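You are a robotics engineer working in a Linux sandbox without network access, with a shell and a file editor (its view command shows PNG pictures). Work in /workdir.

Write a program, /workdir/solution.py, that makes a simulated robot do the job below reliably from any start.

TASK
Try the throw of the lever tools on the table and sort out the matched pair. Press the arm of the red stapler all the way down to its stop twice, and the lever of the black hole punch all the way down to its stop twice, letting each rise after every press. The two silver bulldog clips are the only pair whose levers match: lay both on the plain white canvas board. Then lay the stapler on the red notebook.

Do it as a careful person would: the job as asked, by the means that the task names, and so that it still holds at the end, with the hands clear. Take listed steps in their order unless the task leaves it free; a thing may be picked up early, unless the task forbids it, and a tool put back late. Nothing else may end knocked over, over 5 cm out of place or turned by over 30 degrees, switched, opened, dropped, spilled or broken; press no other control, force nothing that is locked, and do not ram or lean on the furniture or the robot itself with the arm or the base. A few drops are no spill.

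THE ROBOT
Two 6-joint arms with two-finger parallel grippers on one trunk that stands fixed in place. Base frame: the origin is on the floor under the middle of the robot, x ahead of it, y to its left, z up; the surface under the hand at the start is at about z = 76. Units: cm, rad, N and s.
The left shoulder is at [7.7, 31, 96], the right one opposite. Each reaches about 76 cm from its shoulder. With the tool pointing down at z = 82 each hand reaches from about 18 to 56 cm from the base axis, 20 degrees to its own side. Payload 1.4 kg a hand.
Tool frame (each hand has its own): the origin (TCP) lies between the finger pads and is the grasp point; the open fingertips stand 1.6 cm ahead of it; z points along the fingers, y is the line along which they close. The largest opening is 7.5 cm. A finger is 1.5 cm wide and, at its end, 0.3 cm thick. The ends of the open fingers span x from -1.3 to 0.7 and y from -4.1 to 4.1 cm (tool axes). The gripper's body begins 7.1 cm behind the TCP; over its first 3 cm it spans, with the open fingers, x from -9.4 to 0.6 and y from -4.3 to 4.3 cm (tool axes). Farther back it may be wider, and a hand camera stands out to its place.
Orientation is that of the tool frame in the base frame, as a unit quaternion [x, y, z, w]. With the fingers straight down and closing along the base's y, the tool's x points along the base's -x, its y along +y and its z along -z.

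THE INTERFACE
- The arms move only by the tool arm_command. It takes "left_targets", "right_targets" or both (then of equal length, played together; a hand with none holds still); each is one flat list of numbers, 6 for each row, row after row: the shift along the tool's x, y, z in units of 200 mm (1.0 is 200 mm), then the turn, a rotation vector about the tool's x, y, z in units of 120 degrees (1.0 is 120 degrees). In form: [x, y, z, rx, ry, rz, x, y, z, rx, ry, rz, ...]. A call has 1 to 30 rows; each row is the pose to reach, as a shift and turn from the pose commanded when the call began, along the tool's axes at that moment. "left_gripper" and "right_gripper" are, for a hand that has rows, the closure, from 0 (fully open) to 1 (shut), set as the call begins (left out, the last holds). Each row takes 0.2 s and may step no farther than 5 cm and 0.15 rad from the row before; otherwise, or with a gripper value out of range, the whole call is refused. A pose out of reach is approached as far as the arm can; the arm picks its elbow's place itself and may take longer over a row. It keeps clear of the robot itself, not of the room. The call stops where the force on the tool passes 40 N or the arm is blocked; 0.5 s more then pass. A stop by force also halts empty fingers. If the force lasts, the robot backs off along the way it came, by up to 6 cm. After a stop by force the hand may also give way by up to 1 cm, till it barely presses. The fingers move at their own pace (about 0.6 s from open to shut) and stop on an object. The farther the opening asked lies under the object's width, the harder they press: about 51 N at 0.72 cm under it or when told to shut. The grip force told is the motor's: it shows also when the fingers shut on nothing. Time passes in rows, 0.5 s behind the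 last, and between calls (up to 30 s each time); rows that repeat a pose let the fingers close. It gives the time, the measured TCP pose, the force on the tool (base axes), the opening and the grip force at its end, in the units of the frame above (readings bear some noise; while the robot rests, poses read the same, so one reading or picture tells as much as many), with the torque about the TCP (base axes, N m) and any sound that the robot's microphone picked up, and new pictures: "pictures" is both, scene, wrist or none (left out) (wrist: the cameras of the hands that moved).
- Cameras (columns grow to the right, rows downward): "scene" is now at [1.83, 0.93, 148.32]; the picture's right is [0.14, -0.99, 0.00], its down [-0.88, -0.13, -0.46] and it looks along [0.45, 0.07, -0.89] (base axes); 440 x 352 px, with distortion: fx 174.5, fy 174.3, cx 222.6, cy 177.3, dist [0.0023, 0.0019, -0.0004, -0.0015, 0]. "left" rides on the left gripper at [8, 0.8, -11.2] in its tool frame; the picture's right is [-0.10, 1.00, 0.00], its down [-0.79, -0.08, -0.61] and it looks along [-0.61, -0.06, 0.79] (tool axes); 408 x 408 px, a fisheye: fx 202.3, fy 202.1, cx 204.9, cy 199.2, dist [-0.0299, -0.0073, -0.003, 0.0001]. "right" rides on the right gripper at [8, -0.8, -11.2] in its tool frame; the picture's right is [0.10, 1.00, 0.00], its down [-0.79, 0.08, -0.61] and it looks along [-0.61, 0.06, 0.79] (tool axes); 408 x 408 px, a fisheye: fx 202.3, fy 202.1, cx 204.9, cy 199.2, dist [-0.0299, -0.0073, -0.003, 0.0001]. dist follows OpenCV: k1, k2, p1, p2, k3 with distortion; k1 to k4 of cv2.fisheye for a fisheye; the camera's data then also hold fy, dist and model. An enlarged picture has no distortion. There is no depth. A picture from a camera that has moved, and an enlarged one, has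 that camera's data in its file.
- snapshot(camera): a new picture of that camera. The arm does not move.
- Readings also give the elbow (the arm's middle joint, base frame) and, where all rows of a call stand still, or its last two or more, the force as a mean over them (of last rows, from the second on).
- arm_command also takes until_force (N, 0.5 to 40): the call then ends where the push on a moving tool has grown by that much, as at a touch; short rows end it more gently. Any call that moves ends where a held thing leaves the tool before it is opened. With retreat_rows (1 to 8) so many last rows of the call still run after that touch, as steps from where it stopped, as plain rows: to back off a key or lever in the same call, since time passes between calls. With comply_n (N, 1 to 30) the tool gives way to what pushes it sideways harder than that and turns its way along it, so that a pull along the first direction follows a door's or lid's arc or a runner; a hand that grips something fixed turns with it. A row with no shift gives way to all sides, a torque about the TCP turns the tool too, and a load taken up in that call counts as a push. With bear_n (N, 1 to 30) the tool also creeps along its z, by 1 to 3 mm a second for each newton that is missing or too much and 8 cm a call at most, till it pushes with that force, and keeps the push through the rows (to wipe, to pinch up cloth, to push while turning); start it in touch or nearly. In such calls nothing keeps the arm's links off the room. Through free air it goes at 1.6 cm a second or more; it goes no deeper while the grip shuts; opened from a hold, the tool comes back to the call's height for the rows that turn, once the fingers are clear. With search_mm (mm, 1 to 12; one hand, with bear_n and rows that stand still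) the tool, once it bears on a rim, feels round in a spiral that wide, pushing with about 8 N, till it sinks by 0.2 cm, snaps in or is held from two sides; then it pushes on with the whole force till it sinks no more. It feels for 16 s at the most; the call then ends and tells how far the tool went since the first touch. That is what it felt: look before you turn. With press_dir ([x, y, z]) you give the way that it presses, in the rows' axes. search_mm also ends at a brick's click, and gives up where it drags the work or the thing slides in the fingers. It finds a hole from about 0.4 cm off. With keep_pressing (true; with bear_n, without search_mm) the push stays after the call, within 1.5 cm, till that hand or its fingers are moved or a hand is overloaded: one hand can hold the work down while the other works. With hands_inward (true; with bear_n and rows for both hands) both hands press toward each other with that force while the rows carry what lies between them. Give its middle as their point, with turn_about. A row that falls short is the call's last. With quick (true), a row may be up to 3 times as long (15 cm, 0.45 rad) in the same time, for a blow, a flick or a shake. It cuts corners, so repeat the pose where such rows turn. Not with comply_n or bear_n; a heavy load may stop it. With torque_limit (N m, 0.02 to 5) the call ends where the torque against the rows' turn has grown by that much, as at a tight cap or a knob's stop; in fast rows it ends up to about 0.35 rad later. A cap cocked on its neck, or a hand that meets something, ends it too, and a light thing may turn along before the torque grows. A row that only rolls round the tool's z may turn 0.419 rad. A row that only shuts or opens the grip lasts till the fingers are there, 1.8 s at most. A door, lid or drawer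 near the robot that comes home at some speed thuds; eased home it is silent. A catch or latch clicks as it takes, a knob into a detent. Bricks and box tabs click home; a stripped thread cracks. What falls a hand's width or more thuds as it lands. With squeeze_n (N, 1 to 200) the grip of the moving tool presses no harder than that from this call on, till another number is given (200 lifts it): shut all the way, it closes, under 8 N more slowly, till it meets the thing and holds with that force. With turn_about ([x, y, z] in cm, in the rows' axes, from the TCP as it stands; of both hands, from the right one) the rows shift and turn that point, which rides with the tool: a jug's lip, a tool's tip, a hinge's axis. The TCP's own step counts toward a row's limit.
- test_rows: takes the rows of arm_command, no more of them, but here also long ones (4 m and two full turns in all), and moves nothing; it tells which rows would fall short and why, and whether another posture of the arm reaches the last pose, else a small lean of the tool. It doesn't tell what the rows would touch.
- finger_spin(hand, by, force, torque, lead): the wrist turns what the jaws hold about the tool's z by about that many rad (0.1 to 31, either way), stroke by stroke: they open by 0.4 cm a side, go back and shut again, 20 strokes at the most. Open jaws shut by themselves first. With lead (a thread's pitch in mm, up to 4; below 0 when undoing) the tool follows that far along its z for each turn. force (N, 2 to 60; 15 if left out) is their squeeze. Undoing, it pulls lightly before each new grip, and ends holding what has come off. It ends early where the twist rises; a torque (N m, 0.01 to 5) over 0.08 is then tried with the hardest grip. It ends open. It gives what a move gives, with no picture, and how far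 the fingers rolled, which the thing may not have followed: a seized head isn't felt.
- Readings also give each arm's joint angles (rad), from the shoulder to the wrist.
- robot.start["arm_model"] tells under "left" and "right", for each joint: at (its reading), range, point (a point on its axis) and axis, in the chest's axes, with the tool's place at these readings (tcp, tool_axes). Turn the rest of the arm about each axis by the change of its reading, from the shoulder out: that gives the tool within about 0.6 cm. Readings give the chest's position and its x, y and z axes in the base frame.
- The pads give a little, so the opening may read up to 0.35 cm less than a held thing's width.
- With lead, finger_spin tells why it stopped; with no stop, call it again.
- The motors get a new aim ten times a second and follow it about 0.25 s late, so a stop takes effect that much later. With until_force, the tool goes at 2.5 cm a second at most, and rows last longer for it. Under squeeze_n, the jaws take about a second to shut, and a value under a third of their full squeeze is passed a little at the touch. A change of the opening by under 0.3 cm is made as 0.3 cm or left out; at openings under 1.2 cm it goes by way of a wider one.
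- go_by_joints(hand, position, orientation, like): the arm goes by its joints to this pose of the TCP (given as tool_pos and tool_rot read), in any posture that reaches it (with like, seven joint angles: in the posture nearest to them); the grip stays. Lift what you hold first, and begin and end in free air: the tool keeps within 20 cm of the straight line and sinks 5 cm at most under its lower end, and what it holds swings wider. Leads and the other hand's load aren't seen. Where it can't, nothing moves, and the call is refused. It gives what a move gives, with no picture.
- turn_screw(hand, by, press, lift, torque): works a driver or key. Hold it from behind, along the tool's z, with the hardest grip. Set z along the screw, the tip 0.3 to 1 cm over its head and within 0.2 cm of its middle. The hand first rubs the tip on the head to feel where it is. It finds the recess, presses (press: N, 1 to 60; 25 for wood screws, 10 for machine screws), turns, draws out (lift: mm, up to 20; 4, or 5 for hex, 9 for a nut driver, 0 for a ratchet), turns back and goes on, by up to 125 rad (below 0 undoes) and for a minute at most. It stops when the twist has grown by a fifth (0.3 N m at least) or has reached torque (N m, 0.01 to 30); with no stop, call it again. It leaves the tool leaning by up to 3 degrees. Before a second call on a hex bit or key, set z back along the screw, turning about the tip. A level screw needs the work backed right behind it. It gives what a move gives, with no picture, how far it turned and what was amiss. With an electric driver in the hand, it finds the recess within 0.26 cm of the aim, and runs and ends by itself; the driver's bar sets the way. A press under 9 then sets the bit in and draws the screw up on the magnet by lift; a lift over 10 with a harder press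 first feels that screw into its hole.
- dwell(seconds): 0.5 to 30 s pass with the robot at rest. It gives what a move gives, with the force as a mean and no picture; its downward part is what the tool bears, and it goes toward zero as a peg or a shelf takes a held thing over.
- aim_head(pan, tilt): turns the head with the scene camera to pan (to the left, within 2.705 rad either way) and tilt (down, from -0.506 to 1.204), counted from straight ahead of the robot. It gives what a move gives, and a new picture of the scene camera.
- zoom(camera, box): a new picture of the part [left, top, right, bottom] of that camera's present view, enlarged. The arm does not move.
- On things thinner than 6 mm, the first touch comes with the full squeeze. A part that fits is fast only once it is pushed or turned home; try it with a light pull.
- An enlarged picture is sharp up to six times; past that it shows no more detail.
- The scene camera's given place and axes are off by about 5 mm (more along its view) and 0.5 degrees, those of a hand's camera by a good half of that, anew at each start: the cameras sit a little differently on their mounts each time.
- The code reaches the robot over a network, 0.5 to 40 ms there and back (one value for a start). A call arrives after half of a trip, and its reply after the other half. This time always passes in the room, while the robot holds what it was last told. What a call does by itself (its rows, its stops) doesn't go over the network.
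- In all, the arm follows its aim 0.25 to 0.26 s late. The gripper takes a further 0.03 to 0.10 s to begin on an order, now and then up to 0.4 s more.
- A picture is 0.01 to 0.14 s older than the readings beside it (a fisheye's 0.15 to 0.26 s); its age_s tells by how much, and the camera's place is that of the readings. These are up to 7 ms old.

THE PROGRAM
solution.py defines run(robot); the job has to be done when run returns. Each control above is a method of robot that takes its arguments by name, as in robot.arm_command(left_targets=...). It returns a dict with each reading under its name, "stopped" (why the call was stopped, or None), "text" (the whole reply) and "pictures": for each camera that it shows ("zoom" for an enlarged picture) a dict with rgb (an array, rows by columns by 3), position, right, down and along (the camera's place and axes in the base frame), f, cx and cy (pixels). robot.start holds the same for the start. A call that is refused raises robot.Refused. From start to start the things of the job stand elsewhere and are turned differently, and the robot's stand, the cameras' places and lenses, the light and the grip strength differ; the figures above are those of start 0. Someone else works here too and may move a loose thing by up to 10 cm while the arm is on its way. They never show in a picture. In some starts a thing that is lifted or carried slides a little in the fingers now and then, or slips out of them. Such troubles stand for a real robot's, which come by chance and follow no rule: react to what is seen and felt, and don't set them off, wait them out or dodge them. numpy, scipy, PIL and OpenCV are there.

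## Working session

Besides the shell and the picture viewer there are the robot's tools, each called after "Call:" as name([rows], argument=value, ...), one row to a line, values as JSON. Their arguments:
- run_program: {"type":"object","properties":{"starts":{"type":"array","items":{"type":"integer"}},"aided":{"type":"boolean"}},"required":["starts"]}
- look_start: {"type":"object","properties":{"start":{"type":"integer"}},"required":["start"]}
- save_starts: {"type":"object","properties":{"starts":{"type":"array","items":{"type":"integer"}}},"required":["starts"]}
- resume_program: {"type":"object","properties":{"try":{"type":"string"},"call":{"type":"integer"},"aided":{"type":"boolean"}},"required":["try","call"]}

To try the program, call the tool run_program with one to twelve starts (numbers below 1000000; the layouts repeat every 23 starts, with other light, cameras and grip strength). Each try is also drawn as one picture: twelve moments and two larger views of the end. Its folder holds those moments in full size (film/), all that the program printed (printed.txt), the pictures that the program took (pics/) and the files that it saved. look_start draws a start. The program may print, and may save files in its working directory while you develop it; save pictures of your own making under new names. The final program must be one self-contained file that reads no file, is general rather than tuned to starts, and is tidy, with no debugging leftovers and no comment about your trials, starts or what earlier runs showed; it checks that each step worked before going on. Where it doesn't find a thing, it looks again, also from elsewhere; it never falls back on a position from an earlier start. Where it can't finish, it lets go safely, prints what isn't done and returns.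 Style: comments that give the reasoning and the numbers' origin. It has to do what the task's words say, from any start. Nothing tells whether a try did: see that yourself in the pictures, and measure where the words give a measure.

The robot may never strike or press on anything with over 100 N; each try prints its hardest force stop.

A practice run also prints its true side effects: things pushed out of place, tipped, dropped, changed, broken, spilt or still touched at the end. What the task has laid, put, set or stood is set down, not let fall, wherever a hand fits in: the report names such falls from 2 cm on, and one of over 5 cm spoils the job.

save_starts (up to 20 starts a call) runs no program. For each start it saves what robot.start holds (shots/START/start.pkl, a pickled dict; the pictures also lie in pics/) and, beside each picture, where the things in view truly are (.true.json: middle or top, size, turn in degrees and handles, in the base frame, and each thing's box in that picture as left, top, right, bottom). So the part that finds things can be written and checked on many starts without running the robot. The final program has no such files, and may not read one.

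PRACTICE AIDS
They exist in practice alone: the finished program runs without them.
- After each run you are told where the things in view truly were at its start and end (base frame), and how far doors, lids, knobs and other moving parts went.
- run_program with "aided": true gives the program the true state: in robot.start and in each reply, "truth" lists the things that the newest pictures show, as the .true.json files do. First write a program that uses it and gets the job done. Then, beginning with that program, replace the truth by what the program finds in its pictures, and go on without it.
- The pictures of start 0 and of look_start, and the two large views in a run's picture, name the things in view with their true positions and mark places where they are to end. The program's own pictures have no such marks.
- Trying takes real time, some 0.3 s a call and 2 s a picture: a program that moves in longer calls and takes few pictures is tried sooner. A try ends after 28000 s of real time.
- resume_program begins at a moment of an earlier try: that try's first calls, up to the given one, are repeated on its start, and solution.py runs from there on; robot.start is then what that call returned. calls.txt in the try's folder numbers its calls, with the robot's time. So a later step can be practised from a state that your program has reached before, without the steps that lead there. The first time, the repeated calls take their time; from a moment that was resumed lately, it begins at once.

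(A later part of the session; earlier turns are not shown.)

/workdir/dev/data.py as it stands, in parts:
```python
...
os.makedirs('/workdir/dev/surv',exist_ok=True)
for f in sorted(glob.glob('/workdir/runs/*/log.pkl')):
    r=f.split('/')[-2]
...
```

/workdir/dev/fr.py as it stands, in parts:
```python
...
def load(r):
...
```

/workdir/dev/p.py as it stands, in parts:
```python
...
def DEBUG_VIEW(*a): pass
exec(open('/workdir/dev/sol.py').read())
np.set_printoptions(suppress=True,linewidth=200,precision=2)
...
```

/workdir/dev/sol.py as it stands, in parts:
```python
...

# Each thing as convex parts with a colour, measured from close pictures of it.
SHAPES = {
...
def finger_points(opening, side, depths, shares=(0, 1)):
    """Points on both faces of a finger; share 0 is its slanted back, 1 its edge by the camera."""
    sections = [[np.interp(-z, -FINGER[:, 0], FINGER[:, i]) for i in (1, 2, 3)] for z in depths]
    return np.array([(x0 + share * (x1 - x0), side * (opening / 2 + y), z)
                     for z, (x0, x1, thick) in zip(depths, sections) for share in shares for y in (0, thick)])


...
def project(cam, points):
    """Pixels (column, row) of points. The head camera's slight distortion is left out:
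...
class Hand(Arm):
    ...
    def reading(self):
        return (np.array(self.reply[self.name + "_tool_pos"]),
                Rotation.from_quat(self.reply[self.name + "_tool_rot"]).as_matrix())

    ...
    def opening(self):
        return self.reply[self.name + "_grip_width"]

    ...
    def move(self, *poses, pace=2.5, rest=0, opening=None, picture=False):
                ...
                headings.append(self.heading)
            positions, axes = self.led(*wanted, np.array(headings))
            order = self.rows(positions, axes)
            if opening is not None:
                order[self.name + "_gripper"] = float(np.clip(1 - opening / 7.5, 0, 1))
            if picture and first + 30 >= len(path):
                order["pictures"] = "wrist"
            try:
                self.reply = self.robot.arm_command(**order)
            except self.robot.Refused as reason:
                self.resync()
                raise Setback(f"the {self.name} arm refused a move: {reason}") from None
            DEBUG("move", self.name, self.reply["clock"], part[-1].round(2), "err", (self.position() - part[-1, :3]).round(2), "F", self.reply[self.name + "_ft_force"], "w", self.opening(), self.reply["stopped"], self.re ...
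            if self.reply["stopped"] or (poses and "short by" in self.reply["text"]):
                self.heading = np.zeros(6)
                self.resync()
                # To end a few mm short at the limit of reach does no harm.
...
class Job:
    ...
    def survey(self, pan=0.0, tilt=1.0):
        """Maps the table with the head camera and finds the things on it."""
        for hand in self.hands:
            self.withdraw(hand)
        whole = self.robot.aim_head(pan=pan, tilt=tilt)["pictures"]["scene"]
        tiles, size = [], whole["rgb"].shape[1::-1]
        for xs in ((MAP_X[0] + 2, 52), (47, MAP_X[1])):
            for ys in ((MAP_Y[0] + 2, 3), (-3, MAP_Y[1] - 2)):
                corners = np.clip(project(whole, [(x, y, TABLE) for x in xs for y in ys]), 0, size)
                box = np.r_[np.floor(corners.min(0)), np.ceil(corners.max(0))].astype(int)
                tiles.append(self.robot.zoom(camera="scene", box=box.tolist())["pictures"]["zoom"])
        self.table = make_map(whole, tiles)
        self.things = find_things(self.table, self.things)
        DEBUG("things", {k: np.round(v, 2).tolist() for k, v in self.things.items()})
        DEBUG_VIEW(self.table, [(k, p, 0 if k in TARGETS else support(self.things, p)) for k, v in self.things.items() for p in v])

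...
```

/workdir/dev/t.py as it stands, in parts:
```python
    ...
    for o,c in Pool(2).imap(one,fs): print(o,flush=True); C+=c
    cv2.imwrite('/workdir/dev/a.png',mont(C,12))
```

Call:
run_program(starts=[24,34,38,45,32,37,39,43], aided=true)

```text
start 24: the program ran to its end; ended at 223 s after 141 calls; force stops 0; side effects: none; picture: runs/014_start24/film.png
truly, at the start (base frame, cm): stapler arm middle [40.9, 10.9, 80.2], turned to -0.0 degrees (shut 0.0, open 9.0); hole punch lever middle [36.9, -23.0, 81.8], turned to -0.0 degrees (shut 0.0, open 16.0); bulldog clip middle [34.4, 14.1, 76.8], turned -55.0 degrees; white canvas board middle [31.6, -7.6, 76.1], turned -66.0 degrees; bulldog clip middle [28.1, -21.2, 76.8], turned -169.0 degrees; stapler middle [40.9, 11.0, 77.7], turned -90.0 degrees; spare journal middle [58.6, -12.9, 76.7], turned -92.0 degrees; clip lever middle [26.9, -21.5, 77.3], turned to -31.0 degrees (shut -31.0, open 30.0); hole punch middle [38.0, -23.0, 78.0], turned -90.0 degrees; clip lever middle [35.1, 13.2, 77.3], turned to -31.0 degrees (shut -31.0, open 30.0); wide flat brush middle [54.7, -29.1, 76.7], turned 0.0 degrees; large white paint tube middle [52.8, 61.6, 77.3], turned -91.0 degrees; ribbon offcut middle [52.3, 22.1, 76.2], its own corners [[50.5, 23.8, 76.2], [52.8, 19.9, 76.2], [54.1, 20.5, 76.2], [51.8, 24.3, 76.2]], 100% lying open; large yellow paint tube middle [52.8, 68.4, 77.3], turned -90.0 degrees; white mixing dish middle [63.5, 42.0, 77.7], turned -90.0 degrees; nozzle cap middle [62.2, 61.4, 78.2], turned -91.0 degrees
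truly, at the end (base frame, cm): stapler arm middle [57.9, -12.5, 81.5], turned to -0.0 degrees (shut 0.0, open 9.0); hole punch lever middle [37.0, -23.0, 81.8], turned to -0.0 degrees (shut 0.0, open 16.0); bulldog clip middle [35.3, -5.9, 77.1], turned 20.0 degrees; white canvas board middle [31.7, -7.7, 76.1], turned -66.0 degrees; bulldog clip middle [28.6, -9.1, 77.1], turned -157.0 degrees; stapler middle [58.1, -12.5, 79.0], turned -168.0 degrees; spare journal middle [58.6, -12.9, 76.7], turned -92.0 degrees; hole punch middle [38.0, -23.0, 78.0], turned -90.0 degrees; clip lever middle [27.5, -9.6, 77.6], turned to -31.0 degrees (shut -31.0, open 30.0); large white paint tube middle [52.8, 61.6, 77.3], turned -91.0 degrees; ribbon offcut middle [52.3, 22.1, 76.2], its own corners [[50.5, 23.8, 76.2], [52.8, 19.9, 76.2], [54.1, 20.5, 76.2], [51.8, 24.3, 76.2]], 100% lying open; wide flat brush middle [54.7, -29.1, 76.7], turned 0.0 degrees; clip lever middle [36.4, -5.5, 77.6], turned to -31.0 degrees (shut -31.0, open 30.0); large yellow paint tube middle [52.8, 68.4, 77.3], turned -90.0 degrees; white mixing dish middle [63.5, 42.0, 77.7], turned -90.0 degrees
truly, parts that move: stapler arm turns from 0 (shut) to 9 (open) degrees: -0 at the start, -0 to 9 on the way, -0 at the end; hole punch lever turns from 0 (shut) to 16 (open) degrees: -0 at the start, -0 to 16 on the way, -0 at the end; clip lever turns from -31 (shut) to 30 (open) degrees: -31 at the start, -31 to -31 on the way, -31 at the end; clip lever turns from -31 (shut) to 30 (open) degrees: -31 at the start, -31 to -31 on the way, -31 at the end; wide flat brush bristles turns from -45 (shut) to 45 (open) degrees: 0.1 at the start, 0.1 to 0.1 on the way, 0.1 at the end; clip lever turns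 from -31 (shut) to 30 (open) degrees: -31 at the start, -31 to -31 on the way, -31 at the end; clip lever turns from -31 (shut) to 30 (open) degrees: -31 at the start, -31 to -31 on the way, -31 at the end; clip lever turns from -31 (shut) to 30 (open) degrees: -31 at the start, -31 to -31 on the way, -31 at the end
Done: both levers pressed twice, both clips on the board, the stapler on the notebook.

start 34: the program ran to its end; ended at 309 s after 199 calls; force stops 0; side effects: none; picture: runs/014_start34/film.png
truly, at the start (base frame, cm): stapler arm middle [37.0, 20.4, 80.2], turned to -0.0 degrees (shut 0.0, open 9.0); hole punch lever middle [36.9, -18.0, 81.8], turned to -0.0 degrees (shut 0.0, open 16.0); bulldog clip middle [21.2, 9.8, 76.8], turned 89.0 degrees; white canvas board middle [39.5, -0.1, 76.2], turned 0.0 degrees; bulldog clip middle [24.0, -16.9, 76.8], turned -2.0 degrees; stapler middle [36.9, 20.3, 77.7], turned 39.0 degrees; spare journal middle [57.3, -6.5, 76.7], turned 19.0 degrees; clip lever middle [25.2, -16.9, 77.3], turned to -31.0 degrees (shut -31.0, open 30.0); hole punch middle [38.0, -18.0, 78.0], turned -90.0 degrees; clip lever middle [21.2, 11.0, 77.3], turned to -31.0 degrees (shut -31.0, open 30.0); wide flat brush middle [54.7, -24.1, 76.7], turned 0.0 degrees; ribbon offcut middle [52.3, 27.1, 76.2], its own corners [[50.5, 28.8, 76.2], [52.8, 24.9, 76.2], [54.1, 25.5, 76.2], [51.8, 29.3, 76.2]], 100% lying open; large white paint tube middle [52.8, 66.6, 77.3], turned -91.0 degrees
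truly, at the end (base frame, cm): stapler arm middle [57.4, -6.8, 81.5], turned to -0.0 degrees (shut 0.0, open 9.0); hole punch lever middle [36.9, -18.0, 81.8], turned to -0.0 degrees (shut 0.0, open 16.0); bulldog clip middle [39.4, 2.7, 77.2], turned 60.0 degrees; white canvas board middle [39.6, -0.2, 76.2], turned 0.0 degrees; bulldog clip middle [39.7, -3.2, 77.2], turned 89.0 degrees; stapler middle [57.3, -6.7, 79.0], turned -57.0 degrees; spare journal middle [57.3, -6.6, 76.7], turned 19.0 degrees; hole punch middle [38.0, -18.0, 78.0], turned -90.0 degrees; ribbon offcut middle [52.3, 27.1, 76.2], its own corners [[50.5, 28.8, 76.2], [52.8, 24.9, 76.2], [54.1, 25.5, 76.2], [51.8, 29.3, 76.2]], 100% lying open; large white paint tube middle [52.8, 66.6, 77.3], turned -91.0 degrees; white mixing dish middle [63.5, 47.0, 77.7], turned -90.0 degrees; wide flat brush middle [54.7, -24.1, 76.7], turned 0.0 degrees; clip lever middle [40.0, 3.7, 77.7], turned to -31.0 degrees (shut -31.0, open 30.0)
truly, parts that move: stapler arm turns from 0 (shut) to 9 (open) degrees: -0 at the start, -0 to 9 on the way, -0 at the end; hole punch lever turns from 0 (shut) to 16 (open) degrees: -0 at the start, -0 to 16 on the way, -0 at the end; clip lever turns from -31 (shut) to 30 (open) degrees: -31 at the start, -31 to -31 on the way, -31 at the end; clip lever turns from -31 (shut) to 30 (open) degrees: -31 at the start, -31 to -31 on the way, -31 at the end; wide flat brush bristles turns from -45 (shut) to 45 (open) degrees: 0.1 at the start, 0.1 to 0.1 on the way, 0.1 at the end; clip lever turns from -31 (shut) to 30 (open) degrees: -31 at the start, -31 to -31 on the way, -31 at the end; clip lever turns from -31 (shut) to 30 (open) degrees: -31 at the start, -31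 to -31 on the way, -31 at the end; clip lever turns from -31 (shut) to 30 (open) degrees: -31 at the start, -31 to -31 on the way, -31 at the end
Setback: the left arm stopped: out of reach
Setback: the right arm stopped: out of reach
Setback: the fingers didn't get the clip squarely
Setback: the left hand is held up by something
Done: both levers pressed twice, both clips on the board, the stapler on the notebook.

start 38: the program ran to its end; ended at 279 s after 178 calls; force stops 0; side effects: none; picture: runs/014_start38/film.png
truly, at the start (base frame, cm): stapler arm middle [43.2, 20.8, 80.1], turned to -0.0 degrees (shut 0.0, open 9.0); hole punch lever middle [41.9, -18.0, 81.8], turned to -0.0 degrees (shut 0.0, open 16.0); bulldog clip middle [37.1, 17.2, 76.8], turned 174.0 degrees; white canvas board middle [33.9, 3.9, 76.1], turned -106.0 degrees; bulldog clip middle [32.0, -17.0, 76.8], turned -64.0 degrees; stapler middle [43.2, 20.7, 77.6], turned 89.0 degrees; spare journal middle [61.7, -7.2, 76.7], turned 90.0 degrees; clip lever middle [32.5, -18.1, 77.3], turned to -31.0 degrees (shut -31.0, open 30.0); hole punch middle [43.0, -18.0, 78.0], turned -90.0 degrees; clip lever middle [35.9, 17.4, 77.3], turned to -31.0 degrees (shut -31.0, open 30.0); ribbon offcut middle [57.3, 27.1, 76.2], its own corners [[55.5, 28.8, 76.2], [57.8, 24.9, 76.2], [59.1, 25.5, 76.2], [56.8, 29.3, 76.2]], 100% lying open; large white paint tube middle [57.8, 66.6, 77.3], turned -91.0 degrees
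truly, at the end (base frame, cm): stapler arm middle [61.5, -6.4, 81.5], turned to -0.0 degrees (shut 0.0, open 9.0); hole punch lever middle [41.9, -18.0, 81.8], turned to -0.0 degrees (shut 0.0, open 16.0); bulldog clip middle [30.4, 4.5, 77.1], turned 165.0 degrees; white canvas board middle [33.9, 3.9, 76.1], turned -105.0 degrees; bulldog clip middle [37.8, 2.2, 77.1], turned -18.0 degrees; stapler middle [61.6, -6.4, 79.0], turned 165.0 degrees; spare journal middle [61.7, -7.2, 76.7], turned 90.0 degrees; hole punch middle [43.0, -18.0, 78.0], turned -90.0 degrees; clip lever middle [29.3, 4.8, 77.6], turned to -31.0 degrees (shut -31.0, open 30.0); ribbon offcut middle [57.3, 27.1, 76.2], its own corners [[55.5, 28.8, 76.2], [57.8, 24.9, 76.2], [59.1, 25.5, 76.2], [56.8, 29.3, 76.2]], 100% lying open
truly, parts that move: stapler arm turns from 0 (shut) to 9 (open) degrees: -0 at the start, -0 to 9 on the way, -0 at the end; hole punch lever turns from 0 (shut) to 16 (open) degrees: -0 at the start, -0 to 16 on the way, -0 at the end; clip lever turns from -31 (shut) to 30 (open) degrees: -31 at the start, -31 to -31 on the way, -31 at the end; clip lever turns from -31 (shut) to 30 (open) degrees: -31 at the start, -31 to -31 on the way, -31 at the end; wide flat brush bristles turns from -45 (shut) to 45 (open) degrees: 0.1 at the start, 0.1 to 0.1 on the way, 0.1 at the end; clip lever turns from -31 (shut) to 30 (open) degrees: -31 at the start, -31 to -31 on the way, -31 at the end; clip lever turns from -31 (shut) to 30 (open) degrees: -31 at the start, -31 to -31 on the way, -31 at the end; clip lever turns from -31 (shut) to 30 (open) degrees: -31 at the start, -31 to -31 on the way, -31 at the end
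Setback: the right hand is held up by something
Done: both levers pressed twice, both clips on the board, the stapler on the notebook.

start 45: the program ran to its end; ended at 225 s after 142 calls; force stops 0; side effects: none; picture: runs/014_start45/film.png
truly, at the start (base frame, cm): stapler arm middle [34.4, 21.5, 80.1], turned to -0.0 degrees (shut 0.0, open 9.0); hole punch lever middle [36.9, -18.0, 81.8], turned to -0.0 degrees (shut 0.0, open 16.0); bulldog clip middle [24.8, 2.5, 76.8], turned 166.0 degrees; white canvas board middle [35.4, 1.9, 76.2], turned 45.0 degrees; bulldog clip middle [26.2, -22.0, 76.8], turned 146.0 degrees; stapler middle [34.4, 21.6, 77.6], turned -109.0 degrees; spare journal middle [57.0, 0.3, 76.7], turned -167.0 degrees; hole punch middle [38.0, -18.0, 78.0], turned -90.0 degrees; clip lever middle [25.2, -21.3, 77.3], turned to -31.0 degrees (shut -31.0, open 30.0); clip lever middle [23.6, 2.7, 77.3], turned to -31.0 degrees (shut -31.0, open 30.0); wide flat brush middle [54.7, -24.1, 76.7], turned 0.0 degrees; ribbon offcut middle [52.3, 27.1, 76.2], its own corners [[50.5, 28.8, 76.2], [52.8, 24.9, 76.2], [54.1, 25.5, 76.2], [51.8, 29.3, 76.2]], 100% lying open; large white paint tube middle [52.8, 66.6, 77.3], turned -91.0 degrees
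truly, at the end (base frame, cm): stapler arm middle [55.4, -1.1, 81.5], turned to -0.0 degrees (shut 0.0, open 9.0); hole punch lever middle [36.9, -18.0, 81.8], turned to -0.0 degrees (shut 0.0, open 16.0); bulldog clip middle [33.0, 4.2, 77.1], turned 135.0 degrees; white canvas board middle [35.4, 1.9, 76.2], turned 45.0 degrees; bulldog clip middle [36.8, 0.2, 77.2], turned 135.0 degrees; stapler middle [55.4, -0.9, 79.0], turned -91.0 degrees; spare journal middle [57.0, 0.3, 76.7], turned -167.0 degrees; hole punch middle [38.0, -18.0, 78.0], turned -90.0 degrees; ribbon offcut middle [52.3, 27.1, 76.2], its own corners [[50.5, 28.8, 76.2], [52.8, 24.9, 76.2], [54.1, 25.5, 76.2], [51.8, 29.3, 76.2]], 100% lying open; wide flat brush middle [54.7, -24.1, 76.7], turned 0.0 degrees; clip lever middle [32.2, 5.1, 77.6], turned to -31.0 degrees (shut -31.0, open 30.0); large white paint tube middle [52.8, 66.6, 77.3], turned -91.0 degrees
truly, parts that move: stapler arm turns from 0 (shut) to 9 (open) degrees: -0 at the start, -0 to 9 on the way, -0 at the end; hole punch lever turns from 0 (shut) to 16 (open) degrees: -0 at the start, -0 to 16 on the way, -0 at the end; clip lever turns from -31 (shut) to 30 (open) degrees: -31 at the start, -31 to -31 on the way, -31 at the end; clip lever turns from -31 (shut) to 30 (open) degrees: -31 at the start, -31 to -31 on the way, -31 at the end; clip lever turns from -31 (shut) to 30 (open) degrees: -31 at the start, -31 to -31 on the way, -31 at the end; wide flat brush bristles turns from -45 (shut) to 45 (open) degrees: 0.1 at the start, 0.1 to 0.1 on the way, 0.1 at the end; clip lever turns from -31 (shut) to 30 (open) degrees: -31 at the start, -31 to -31 on the way, -31 at the end; clip lever turns from -31 (shut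) to 30 (open) degrees: -31 at the start, -31 to -31 on the way, -31 at the end
Done: both levers pressed twice, both clips on the board, the stapler on the notebook.

start 32: the program ran to its end; ended at 306 s after 194 calls; force stops 0; side effects: none; picture: runs/014_start32/film.png
truly, at the start (base frame, cm): stapler arm middle [45.7, 23.9, 80.2], turned to -0.0 degrees (shut 0.0, open 9.0); hole punch lever middle [46.9, -13.0, 81.8], turned to -0.0 degrees (shut 0.0, open 16.0); bulldog clip middle [37.9, 14.7, 76.8], turned 127.0 degrees; white canvas board middle [35.2, 5.0, 76.1], turned -24.0 degrees; bulldog clip middle [37.0, -7.2, 76.8], turned -12.0 degrees; stapler middle [45.6, 23.9, 77.6], turned -15.0 degrees; spare journal middle [70.1, 1.2, 76.7], turned 2.0 degrees; clip lever middle [38.2, -7.5, 77.3], turned to -31.0 degrees (shut -31.0, open 30.0); hole punch middle [48.0, -13.0, 78.0], turned -90.0 degrees; clip lever middle [37.2, 15.6, 77.3], turned to -31.0 degrees (shut -31.0, open 30.0)
truly, at the end (base frame, cm): stapler arm middle [70.1, 1.0, 81.5], turned to -0.0 degrees (shut 0.0, open 9.0); hole punch lever middle [47.0, -13.0, 81.8], turned to -0.0 degrees (shut 0.0, open 16.0); bulldog clip middle [35.9, 8.8, 77.1], turned 65.0 degrees; white canvas board middle [35.2, 5.0, 76.1], turned -24.0 degrees; bulldog clip middle [34.1, 2.6, 77.1], turned -117.0 degrees; stapler middle [70.0, 1.1, 79.0], turned -44.0 degrees; spare journal middle [70.1, 1.2, 76.7], turned 2.0 degrees; clip lever middle [36.4, 9.9, 77.6], turned to -31.0 degrees (shut -31.0, open 30.0); hole punch middle [48.0, -13.0, 78.0], turned -90.0 degrees; ribbon offcut middle [62.3, 32.1, 76.2], its own corners [[60.5, 33.8, 76.2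], [62.8, 30.0, 76.2], [64.1, 30.5, 76.2], [61.8, 34.3, 76.2]], 100% lying open
truly, parts that move: stapler arm turns from 0 (shut) to 9 (open) degrees: -0 at the start, -0 to 9 on the way, -0 at the end; hole punch lever turns from 0 (shut) to 16 (open) degrees: -0 at the start, -0 to 16 on the way, -0 at the end; clip lever turns from -31 (shut) to 30 (open) degrees: -31 at the start, -31 to -31 on the way, -31 at the end; clip lever turns from -31 (shut) to 30 (open) degrees: -31 at the start, -31 to -31 on the way, -31 at the end; wide flat brush bristles turns from -45 (shut) to 45 (open) degrees: 0.1 at the start, 0.1 to 0.1 on the way, 0.1 at the end; clip lever turns from -31 (shut) to 30 (open) degrees: -31 at the start, -31 to -31 on the way, -31 at the end; clip lever turns from -31 (shut) to 30 (open) degrees: -31 at the start, -31 to -31 on the way, -31 at the end; clip lever turns from -31 (shut) to 30 (open) degrees: -31 at the start, -31 to -31 on the way, -31 at the end
Setback: the clip is not where it was
Setback: the fingers didn't get the clip squarely
Setback: the fingers didn't get the clip squarely
Done: both levers pressed twice, both clips on the board, the stapler on the notebook.

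start 37: the program ran to its end; ended at 228 s after 141 calls; force stops 0; side effects: none; picture: runs/014_start37/film.png
truly, at the start (base frame, cm): stapler arm middle [41.3, 15.4, 80.2], turned to -0.0 degrees (shut 0.0, open 9.0); hole punch lever middle [41.9, -23.0, 81.8], turned to -0.0 degrees (shut 0.0, open 16.0); bulldog clip middle [28.4, 4.5, 76.8], turned -56.0 degrees; white canvas board middle [42.0, -7.0, 76.2], turned -124.0 degrees; bulldog clip middle [25.9, -5.1, 76.8], turned -31.0 degrees; stapler middle [41.2, 15.5, 77.7], turned -19.0 degrees; spare journal middle [63.7, -14.0, 76.7], turned -170.0 degrees; clip lever middle [26.9, -5.7, 77.3], turned to -31.0 degrees (shut -31.0, open 30.0); hole punch middle [43.0, -23.0, 78.0], turned -90.0 degrees; clip lever middle [29.1, 3.5, 77.3], turned to -31.0 degrees (shut -31.0, open 30.0); wide flat brush middle [59.7, -29.1, 76.7], turned 0.0 degrees; large white paint tube middle [57.8, 61.6, 77.3], turned -91.0 degrees; ribbon offcut middle [57.3, 22.1, 76.2], its own corners [[55.5, 23.8, 76.2], [57.8, 19.9, 76.2], [59.1, 20.5, 76.2], [56.8, 24.3, 76.2]], 100% lying open
truly, at the end (base frame, cm): stapler arm middle [63.5, -13.5, 81.5], turned to -0.0 degrees (shut 0.0, open 9.0); hole punch lever middle [41.9, -23.0, 81.8], turned to -0.0 degrees (shut 0.0, open 16.0); bulldog clip middle [39.3, -5.0, 77.2], turned -33.0 degrees; white canvas board middle [42.0, -7.0, 76.2], turned -124.0 degrees; bulldog clip middle [46.0, -8.3, 77.2], turned -35.0 degrees; stapler middle [63.4, -13.4, 79.0], turned -51.0 degrees; spare journal middle [63.7, -14.0, 76.7], turned -170.0 degrees; hole punch middle [43.0, -23.0, 78.0], turned -90.0 degrees; ribbon offcut middle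 [57.3, 22.1, 76.2], its own corners [[55.5, 23.8, 76.2], [57.8, 19.9, 76.2], [59.1, 20.5, 76.2], [56.8, 24.3, 76.2]], 100% lying open; large white paint tube middle [57.8, 61.6, 77.3], turned -91.0 degrees
truly, parts that move: stapler arm turns from 0 (shut) to 9 (open) degrees: -0 at the start, -0 to 9 on the way, -0 at the end; hole punch lever turns from 0 (shut) to 16 (open) degrees: -0 at the start, -0 to 16 on the way, -0 at the end; clip lever turns from -31 (shut) to 30 (open) degrees: -31 at the start, -31 to -31 on the way, -31 at the end; clip lever turns from -31 (shut) to 30 (open) degrees: -31 at the start, -31 to -31 on the way, -31 at the end; wide flat brush bristles turns from -45 (shut) to 45 (open) degrees: 0.1 at the start, 0.1 to 0.1 on the way, 0.1 at the end; clip lever turns from -31 (shut) to 30 (open) degrees: -31 at the start, -31 to -31 on the way, -31 at the end; clip lever turns from -31 (shut) to 30 (open) degrees: -31 at the start, -31 to -31 on the way, -31 at the end; clip lever turns from -31 (shut) to 30 (open) degrees: -31 at the start, -31 to -31 on the way, -31 at the end
Done: both levers pressed twice, both clips on the board, the stapler on the notebook.

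start 39: the program ran to its end; ended at 480 s after 322 calls; force stops 0; side effects: none; picture: runs/014_start39/film.png
truly, at the start (base frame, cm): stapler arm middle [46.5, 21.8, 80.1], turned to -0.0 degrees (shut 0.0, open 9.0); hole punch lever middle [46.9, -23.0, 81.8], turned to -0.0 degrees (shut 0.0, open 16.0); bulldog clip middle [32.4, -5.4, 76.8], turned -108.0 degrees; white canvas board middle [40.1, -1.5, 76.1], turned -179.0 degrees; bulldog clip middle [48.1, -12.3, 76.8], turned 100.0 degrees; stapler middle [46.4, 21.9, 77.6], turned -51.0 degrees; spare journal middle [63.8, -7.9, 76.7], turned 175.0 degrees; clip lever middle [32.1, -6.5, 77.3], turned to -31.0 degrees (shut -31.0, open 30.0); clip lever middle [47.9, -11.1, 77.3], turned to -31.0 degrees (shut -31.0, open 30.0); hole punch middle [48.0, -23.0, 78.0], turned -90.0 degrees
truly, at the end (base frame, cm): stapler arm middle [64.0, -6.1, 81.5], turned to -0.0 degrees (shut 0.0, open 9.0); hole punch lever middle [47.0, -23.0, 81.8], turned to -0.0 degrees (shut 0.0, open 16.0); bulldog clip middle [40.2, -4.8, 77.1], turned -90.0 degrees; white canvas board middle [39.6, -1.3, 76.1], turned -179.0 degrees; bulldog clip middle [39.4, 1.8, 77.1], turned 91.0 degrees; stapler middle [63.9, -6.0, 79.0], turned -49.0 degrees; spare journal middle [63.8, -7.9, 76.7], turned 175.0 degrees; hole punch middle [48.0, -23.0, 78.0], turned -90.0 degrees; clip lever middle [40.2, -6.0, 77.6], turned to -31.0 degrees (shut -31.0, open 30.0)
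truly, parts that move: stapler arm turns from 0 (shut) to 9 (open) degrees: -0 at the start, -0 to 9 on the way, -0 at the end; hole punch lever turns from 0 (shut) to 16 (open) degrees: -0 at the start, -0 to 16 on the way, -0 at the end; clip lever turns from -31 (shut) to 30 (open) degrees: -31 at the start, -31 to -31 on the way, -31 at the end; clip lever turns from -31 (shut) to 30 (open) degrees: -31 at the start, -31 to -31 on the way, -31 at the end; clip lever turns from -31 (shut) to 30 (open) degrees: -31 at the start, -31 to -31 on the way, -31 at the end; wide flat brush bristles turns from -45 (shut) to 45 (open) degrees: 0.1 at the start, 0.1 to 0.1 on the way, 0.1 at the end; clip lever turns from -31 (shut) to 30 (open) degrees: -31 at the start, -31 to -31 on the way, -31 at the end; clip lever turns from -31 (shut) to 30 (open) degrees: -31 at the start, -31 to -31 on the way, -31 at the end
Setback: the stapler's lever stopped too early
Setback: the stapler's lever stopped too early
Setback: the stapler's lever stopped too early
Setback: the stapler's lever stopped too early
Setback: the stapler's lever stopped too early
Setback: the stapler's lever stopped too early
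Setback: the stapler's lever stopped too early
Setback: the stapler's lever stopped too early
Setback: the stapler's lever stopped too early
Setback: the stapler's lever stopped too early
Setback: the stapler's lever stopped too early
Done: both levers pressed twice, both clips on the board, the stapler on the notebook.

start 43: the program ran to its end; ended at 236 s after 149 calls; force stops 0; side effects: none; picture: runs/014_start43/film.png
truly, at the start (base frame, cm): stapler arm middle [39.2, 14.9, 80.1], turned to -0.0 degrees (shut 0.0, open 9.0); hole punch lever middle [41.9, -18.0, 81.8], turned to -0.0 degrees (shut 0.0, open 16.0); bulldog clip middle [28.4, 18.4, 76.8], turned -17.0 degrees; white canvas board middle [33.3, -1.5, 76.1], turned 70.0 degrees; bulldog clip middle [24.5, -18.1, 76.8], turned 29.0 degrees; stapler middle [39.2, 15.0, 77.6], turned -106.0 degrees; spare journal middle [62.6, -6.5, 76.7], turned 18.0 degrees; clip lever middle [29.5, 18.1, 77.3], turned to -31.0 degrees (shut -31.0, open 30.0); clip lever middle [25.5, -17.5, 77.3], turned to -31.0 degrees (shut -31.0, open 30.0); hole punch middle [43.0, -18.0, 78.0], turned -90.0 degrees; ribbon offcut middle [57.3, 27.1, 76.2], its own corners [[55.5, 28.8, 76.2], [57.8, 24.9, 76.2], [59.1, 25.5, 76.2], [56.8, 29.3, 76.2]], 100% lying open; wide flat brush middle [59.7, -24.1, 76.7], turned 0.0 degrees
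truly, at the end (base frame, cm): stapler arm middle [62.5, -5.9, 81.5], turned to -0.0 degrees (shut 0.0, open 9.0); hole punch lever middle [42.0, -18.0, 81.8], turned to -0.0 degrees (shut 0.0, open 16.0); bulldog clip middle [36.7, -1.7, 77.1], turned -21.0 degrees; white canvas board middle [33.3, -1.5, 76.1], turned 70.0 degrees; bulldog clip middle [30.3, -0.6, 77.1], turned -22.0 degrees; stapler middle [62.4, -5.8, 79.0], turned -42.0 degrees; spare journal middle [62.6, -6.5, 76.7], turned 18.0 degrees; hole punch middle [43.0, -18.0, 78.0], turned -90.0 degrees; ribbon offcut middle [57.3, 27.1, 76.2], its own corners [[55.5, 28.8, 76.2], [57.8, 24.9, 76.2], [59.1, 25.5, 76.2], [56.8, 29.3, 76.2]], 100% lying open
truly, parts that move: stapler arm turns from 0 (shut) to 9 (open) degrees: -0 at the start, -0 to 9 on the way, -0 at the end; hole punch lever turns from 0 (shut) to 16 (open) degrees: -0 at the start, -0 to 16 on the way, -0 at the end; clip lever turns from -31 (shut) to 30 (open) degrees: -31 at the start, -31 to -31 on the way, -31 at the end; clip lever turns from -31 (shut) to 30 (open) degrees: -31 at the start, -31 to -31 on the way, -31 at the end; wide flat brush bristles turns from -45 (shut) to 45 (open) degrees: 0.1 at the start, 0.1 to 0.1 on the way, 0.1 at the end; clip lever turns from -31 (shut) to 30 (open) degrees: -31 at the start, -31 to -31 on the way, -31 at the end; clip lever turns from -31 (shut) to 30 (open) degrees: -31 at the start, -31 to -31 on the way, -31 at the end; clip lever turns from -31 (shut) to 30 (open) degrees: -31 at the start, -31 to -31 on the way, -31 at the end
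Done: both levers pressed twice, both clips on the board, the stapler on the notebook.
```

```bash
cd /workdir; python3 dev/s.py '014_*' | cut -c1-600; grep -v " fit " runs/014_start39/log.txt | cut -c1-200 | sed -n '8,24p'; grep stroke runs/014_start39/log.txt | cut -c1-200
```

```text
014_start24 st0.84 P18N/1.6t st0.84 P18N/1.6t ho0.86 P26N/2.0t ho0.84 P25N/2.0t 
   67:cl c5.1r t0.15 cl0.68 w5.0 bo0.64 
   91:cl c6.9l t0.6 cl0.54 w4.43 NOREG bo0.63(0.4) 
   115:st c2.0r t0.5 st0.81 w3.49 no0.83
014_start32 st0.88 P17N/1.6t st0.88 P16N/1.6t ho0.86 P24N/2.6t ho0.85 P24N/2.7t 
   74:cl c0.8l t0 cl0.02(2.1) [76: the clip is not where it was] 
   84:cl c1.0r t0.3 cl0.53 w4.38 [90: the fingers didn't get the clip squarely] 
   99:cl c4.3l t0.15 cl0.72 w4.98 bo0.72 
   124:cl c1.2r t0.3 cl0.53 w4.38 [132: the fingers didn't get the clip squarely] 
   140:cl c1.5l t0.45 cl0.55 w4.98 bo0.76 
   166:st c6.8l t0.87 st0.56 w3.54 no0.77(0.5)
014_start34 st0.83 P18N/0.7t st0.82 P18N/0.8t ho0.89 P25N/1.8t ho0.9 P27N/1.8t 
   64:cl c9.1lR t0 cl0.71 <68:None  ["left hand out of reach, approached as far as the arm can: row 3 (row 3: the arm would meet the robot's> [68: the left arm stopped: out of reach] 
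   77:cl c8.4rR t0 cl0.76 <81:None  ["right hand out of reach, approached as far as the arm can: row 1 (row 1: the arm would meet the robot'> [81: the right arm stopped: out of reach] 
   89:cl c2.7r t0.15 cl0.64 w4.97 bo0.75 
   113:cl c10.1lR t0.2 
   114:cl c10.1lR t0.2 cl0.76 w0.0 [120: the fingers didn't get the clip squarely] 
   129:cl c7.7l t0 cl0.77 [134: the left hand is held up by something] 
   143:cl c9.2l t-0.2 cl0.74 w5.02 bo0.68 
   168:st c2.6l t0.72 st0.68 w3.51 no0.86(0.4)
014_start37 st0.85 P19N/1.6t st0.85 P20N/1.6t ho0.89 P24N/2.3t ho0.9 P26N/2.4t 
   67:cl c0.7r t0.15 cl0.65 w4.98 bo0.9 
   90:cl c0.9l t0.15 cl0.58 w5.02 bo0.7 
   114:st c6.1l t0.87 st0.56(1.0) w3.53 no0.79
014_start38 st0.84 P15N/1.8t st0.84 P18N/1.9t ho0.87 P26N/1.9t ho0.87 P26N/1.9t 
   72:cl c1.3l t0.15 cl0.69 w5.0 bo0.62 
   96:cl c4.3l t0.6 cl0.74 w4.67 NOREG bo0.76 
   121:st c2.8r t0.8 st0.69 w3.5 [139: the right hand is held up by something] 
   147:st c2.9l t0.8 st0.76 w3.52 NOREG no0.79
014_start39 st0.86 P14N/0.5t [20: the stapler's lever stopped too early] st0.8(1.0) P15N/0.6t [36: the stapler's lever stopped too early] st0.85 P15N/0.5t [52: the stapler's lever stopped too early] st0.83 P15N/0.5t [68: the stapler's lever stopped too early] st0.81 P18N/0.4t [85: the stapler's lever stopped too early] st0.85 P17N/0.5t [102: the stapler's lever stopped too early] st0.81 P16N/0.5t [118: the stapler's lever stopped too early] st0.72 P15N/0.4t [134: the stapler's lever stopped too early] st0.89 P15N/0.7t [150: the stapler's lever stopped too early] st0.86 P15N/0.7t [167: the stap
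   245:cl c0.7r t0 cl0.62 w4.96 bo0.66(0.4) 
   269:cl c1.9r t0.15 cl0.67 w4.99 bo0.7 
   293:st c6.1l t0.87 st0.64(0.5) w3.51 no0.83(0.8)
014_start43 st0.85 P19N/1.9t st0.86 P18N/1.9t ho0.91 P26N/1.8t ho0.9 P26N/1.8t 
   70:cl c0.8r t0 cl0.77 w5.0 bo0.92 
   94:cl c4.7l t0 cl0.74 w5.0 bo0.89 
   125:st c4.1l t0.8 st0.66 w3.5 NOREG no0.56(0.7)
014_start45 st0.8 P17N/1.6t st0.82 P19N/1.6t ho0.87 P24N/2.0t ho0.87 P25N/2.0t 
   64:cl c0.7r t0 cl0.64 w4.96 bo0.69 
   89:cl c4.2r t0.3 cl0.77 w4.96 bo0.76 
   112:st c2.2r t0.62 st0.78 w3.5 no0.78(0.6)
10 register right [ 0.28  0.6   0.05 -0.68 -2.79 -0.36]
11 move right 32.9 [ 24.   -43.    97.    -0.4    0.15] err [-0.13 -0.06  0.04] F [-2.7, 2.2, -2.3] w 7.5 None  []
12 move left 34.3 [23.5  42.92 97.04  0.41  0.15] err [ 0.16  0.02 -0.08] F [-0.5, -1.8, -1.2] w 0.0 None  []
13 test_rows every row is in reach
13 press plan left 1.5707963267948966 0.0
14 move left 37.2 [44.52 26.42 88.5   0.68  0.  ] err [ 0.2  -0.07  0.39] F [-3.6, 0.5, 0.6] w 0.0 None  []
15 move left 38.4 [44.52 26.42 87.75  0.68  0.  ] err [ 0.22 -0.11  0.4 ] F [0.0, 0.3, 0.9] w 0.0 None  []
15 register left [ 0.55 -0.32  0.3  -0.54  0.04  0.06]
15 confirm stapler 0.86 [0. 0. 0.]
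16 move left 41.3 [44.52 26.42 84.45  0.68  0.  ] err [-0.01 -0.15  0.06] F [2.5, -1.0, 1.6] w 0.0 None  []
17 move left 43.0 [44.52 26.42 82.25  0.68  0.  ] err [-0.2   0.03  0.74] F [-0.4, -0.2, 5.9] w 0.0 None  []
18 move left 44.4 [44.52 26.42 81.25  0.68  0.  ] err [-0.21  0.03  1.52] F [-2.6, 0.4, 8.6] w 0.0 None thud []
19 move left 45.7 [44.52 26.42 80.25  0.68  0.  ] err [-0.23 -0.05  2.46] F [1.3, 0.2, 13.7] w 0.0 None  []
19 stroke [[5.56, 0.26], [9.73, 0.48], [14.44, 0.54]]
20 move left 47.6 [44.52 26.42 85.25  0.68  0.  ] err [-0.14 -0.14 -0.28] F [-0.2, 0.6, -1.8] w 0.0 None  []
20 SETBACK the stapler's lever stopped too early
21 move left 48.5 [44.52 26.42 88.5   0.68  0.  ] err [-0.04 -0.17 -0.1 ] F [3.6, -0.3, -1.4] w 0.0 None  []
19 stroke [[5.56, 0.26], [9.73, 0.48], [14.44, 0.54]]
35 stroke [[5.59, 0.24], [10.42, 0.47], [14.95, 0.57]]
51 stroke [[6.18, 0.25], [10.35, 0.43], [15.17, 0.52]]
67 stroke [[5.75, 0.19], [10.16, 0.37], [14.9, 0.46]]
84 stroke [[5.26, 0.08], [9.35, 0.33], [13.3, 0.38], [18.16, 0.44]]
101 stroke [[6.35, 0.27], [11.8, 0.39], [16.55, 0.48]]
117 stroke [[5.85, 0.21], [11.03, 0.44], [15.78, 0.49]]
133 stroke [[6.17, -0.03], [10.17, 0.3], [15.11, 0.39]]
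149 stroke [[5.48, 0.28], [9.68, 0.62], [14.7, 0.68]]
166 stroke [[5.78, 0.36], [9.63, 0.62], [14.99, 0.68]]
182 stroke [[5.66, 0.36], [9.69, 0.57], [14.76, 0.63]]
199 stroke [[5.11, 0.23], [8.95, 0.62], [15.32, 0.72]]
206 stroke [[5.92, 0.46], [10.35, 0.62], [15.59, 0.73]]
225 stroke [[6.74, -0.12], [9.35, 0.33], [11.97, 0.91], [14.86, 1.36], [19.21, 1.4], [23.59, 1.42]]
236 stroke [[7.59, -0.1], [9.32, 0.42], [12.7, 0.91], [15.36, 1.39], [19.02, 1.43], [23.8, 1.45]]
```

```bash
cd /workdir; export OMP_NUM_THREADS=1; cat > /tmp/c2.py <<'E'
import pickle,glob,ast,re,sys
def DEBUG(*a): pass
def DEBUG_VIEW(*a): pass
exec(open('/workdir/dev/sol.py').read())
np.set_printoptions(suppress=True,linewidth=200,precision=2)
names={'bulldog clip':'clip','spare journal':'notebook','white canvas board':'board','hole punch':'hole punch','stapler':'stapler'}
crops=[]
for d in sorted(glob.glob('runs/013_*')+glob.glob('runs/014_*')):
    st,lg=pickle.load(open(d+'/log.pkl','rb'))
    th=ast.literal_eval([l for l in open(d+'/log.txt') if ' things ' in l][0].split(' things ')[1])
    tr=[o for n,k,o in lg if n=='aim_head'][0]['truth']
    A=[];B=[]
    for t in tr:
        k=names.get(t['name'])
        if k and th[k]:
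            c=np.array(t['centre'][:2]); p=min(th[k],key=lambda p:np.hypot(*(c-p[:2])))
            A.append(c@[1,1j]);B.append(p[0]+1j*p[1])
    A,B=np.array(A),np.array(B); a=A-A.mean(); b=B-B.mean(); s=(b*a.conj()).sum()/(abs(a)**2).sum()
    s_=[ast.literal_eval(l.split(' stroke ')[1])[-1][1] for l in open(d+'/log.txt') if ' stroke ' in l]
    print(d,len(A),'scale %.4f rot %.2f'%(abs(s),np.degrees(np.angle(s))),np.round(B.mean()-A.mean(),2),'res %.2f'%abs(b-s*a).max(),'L %.2f R %.2f'%(s_[0]-1.7,s_[-1]-2.2))
    for h in('left','right'):
        o=[o for n,k,o in lg if n=='arm_command' and h in o.get('pictures',{})][0]
        c=o['pictures'][h]; R=Rotation.from_quat(o[h+'_tool_rot']).as_matrix(); p=np.array(o[h+'_tool_pos'])
        if d[-2:] in('39','43','32'):
            im=cv2.resize(c['rgb'][150:330,95:315,::-1],None,fx=3,fy=3,interpolation=cv2.INTER_CUBIC)
            for sd in(-1,1):
                for q in project(c,finger_points(o[h+'_grip_width'],sd,[1.6,-2.5])@R.T+p):
                    cv2.circle(im,tuple(np.rint((q-(95,150))*3+1).astype(int).tolist()),2,(0,255,0),-1)
            cv2.putText(im,d[-2:]+h,(5,20),0,.7,(255,0,0),2); crops.append(im)
cv2.imwrite('dev/a.png',np.vstack([np.hstack(crops[i:i+2]) for i in(0,2,4)]))
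E
python3 /tmp/c2.py
```

```text
runs/013_start1 6 scale 1.0082 rot -0.53 (1.07+1.14j) res 0.14 L -0.06 R -0.48
runs/013_start11 6 scale 1.0030 rot -0.19 (-0.96+0.39j) res 0.20 L -0.55 R 0.06
runs/013_start5 5 scale 0.9992 rot -0.31 (0.24-0.12j) res 0.15 L 0.02 R -0.05
runs/014_start24 6 scale 0.9937 rot 0.22 (-0.2+0.23j) res 0.21 L -0.13 R -0.19
runs/014_start32 6 scale 0.9915 rot -0.34 (0.05-0.1j) res 0.10 L -0.08 R 0.46
runs/014_start34 6 scale 1.0065 rot 0.54 (0.17+0.86j) res 0.20 L -0.97 R -0.36
runs/014_start37 6 scale 1.0022 rot -0.31 (0.11-0.02j) res 0.30 L -0.10 R 0.17
runs/014_start38 6 scale 0.9983 rot -1.10 (-0.29+0.08j) res 0.17 L 0.14 R -0.34
runs/014_start39 6 scale 1.0126 rot -0.09 (1.21+0.58j) res 0.31 L -1.16 R -0.75
runs/014_start43 6 scale 1.0057 rot 0.96 (0.47-0.33j) res 0.14 L 0.15 R -0.42
runs/014_start45 6 scale 0.9958 rot -0.67 (0.19+0.69j) res 0.24 L -0.14 R -0.19
```

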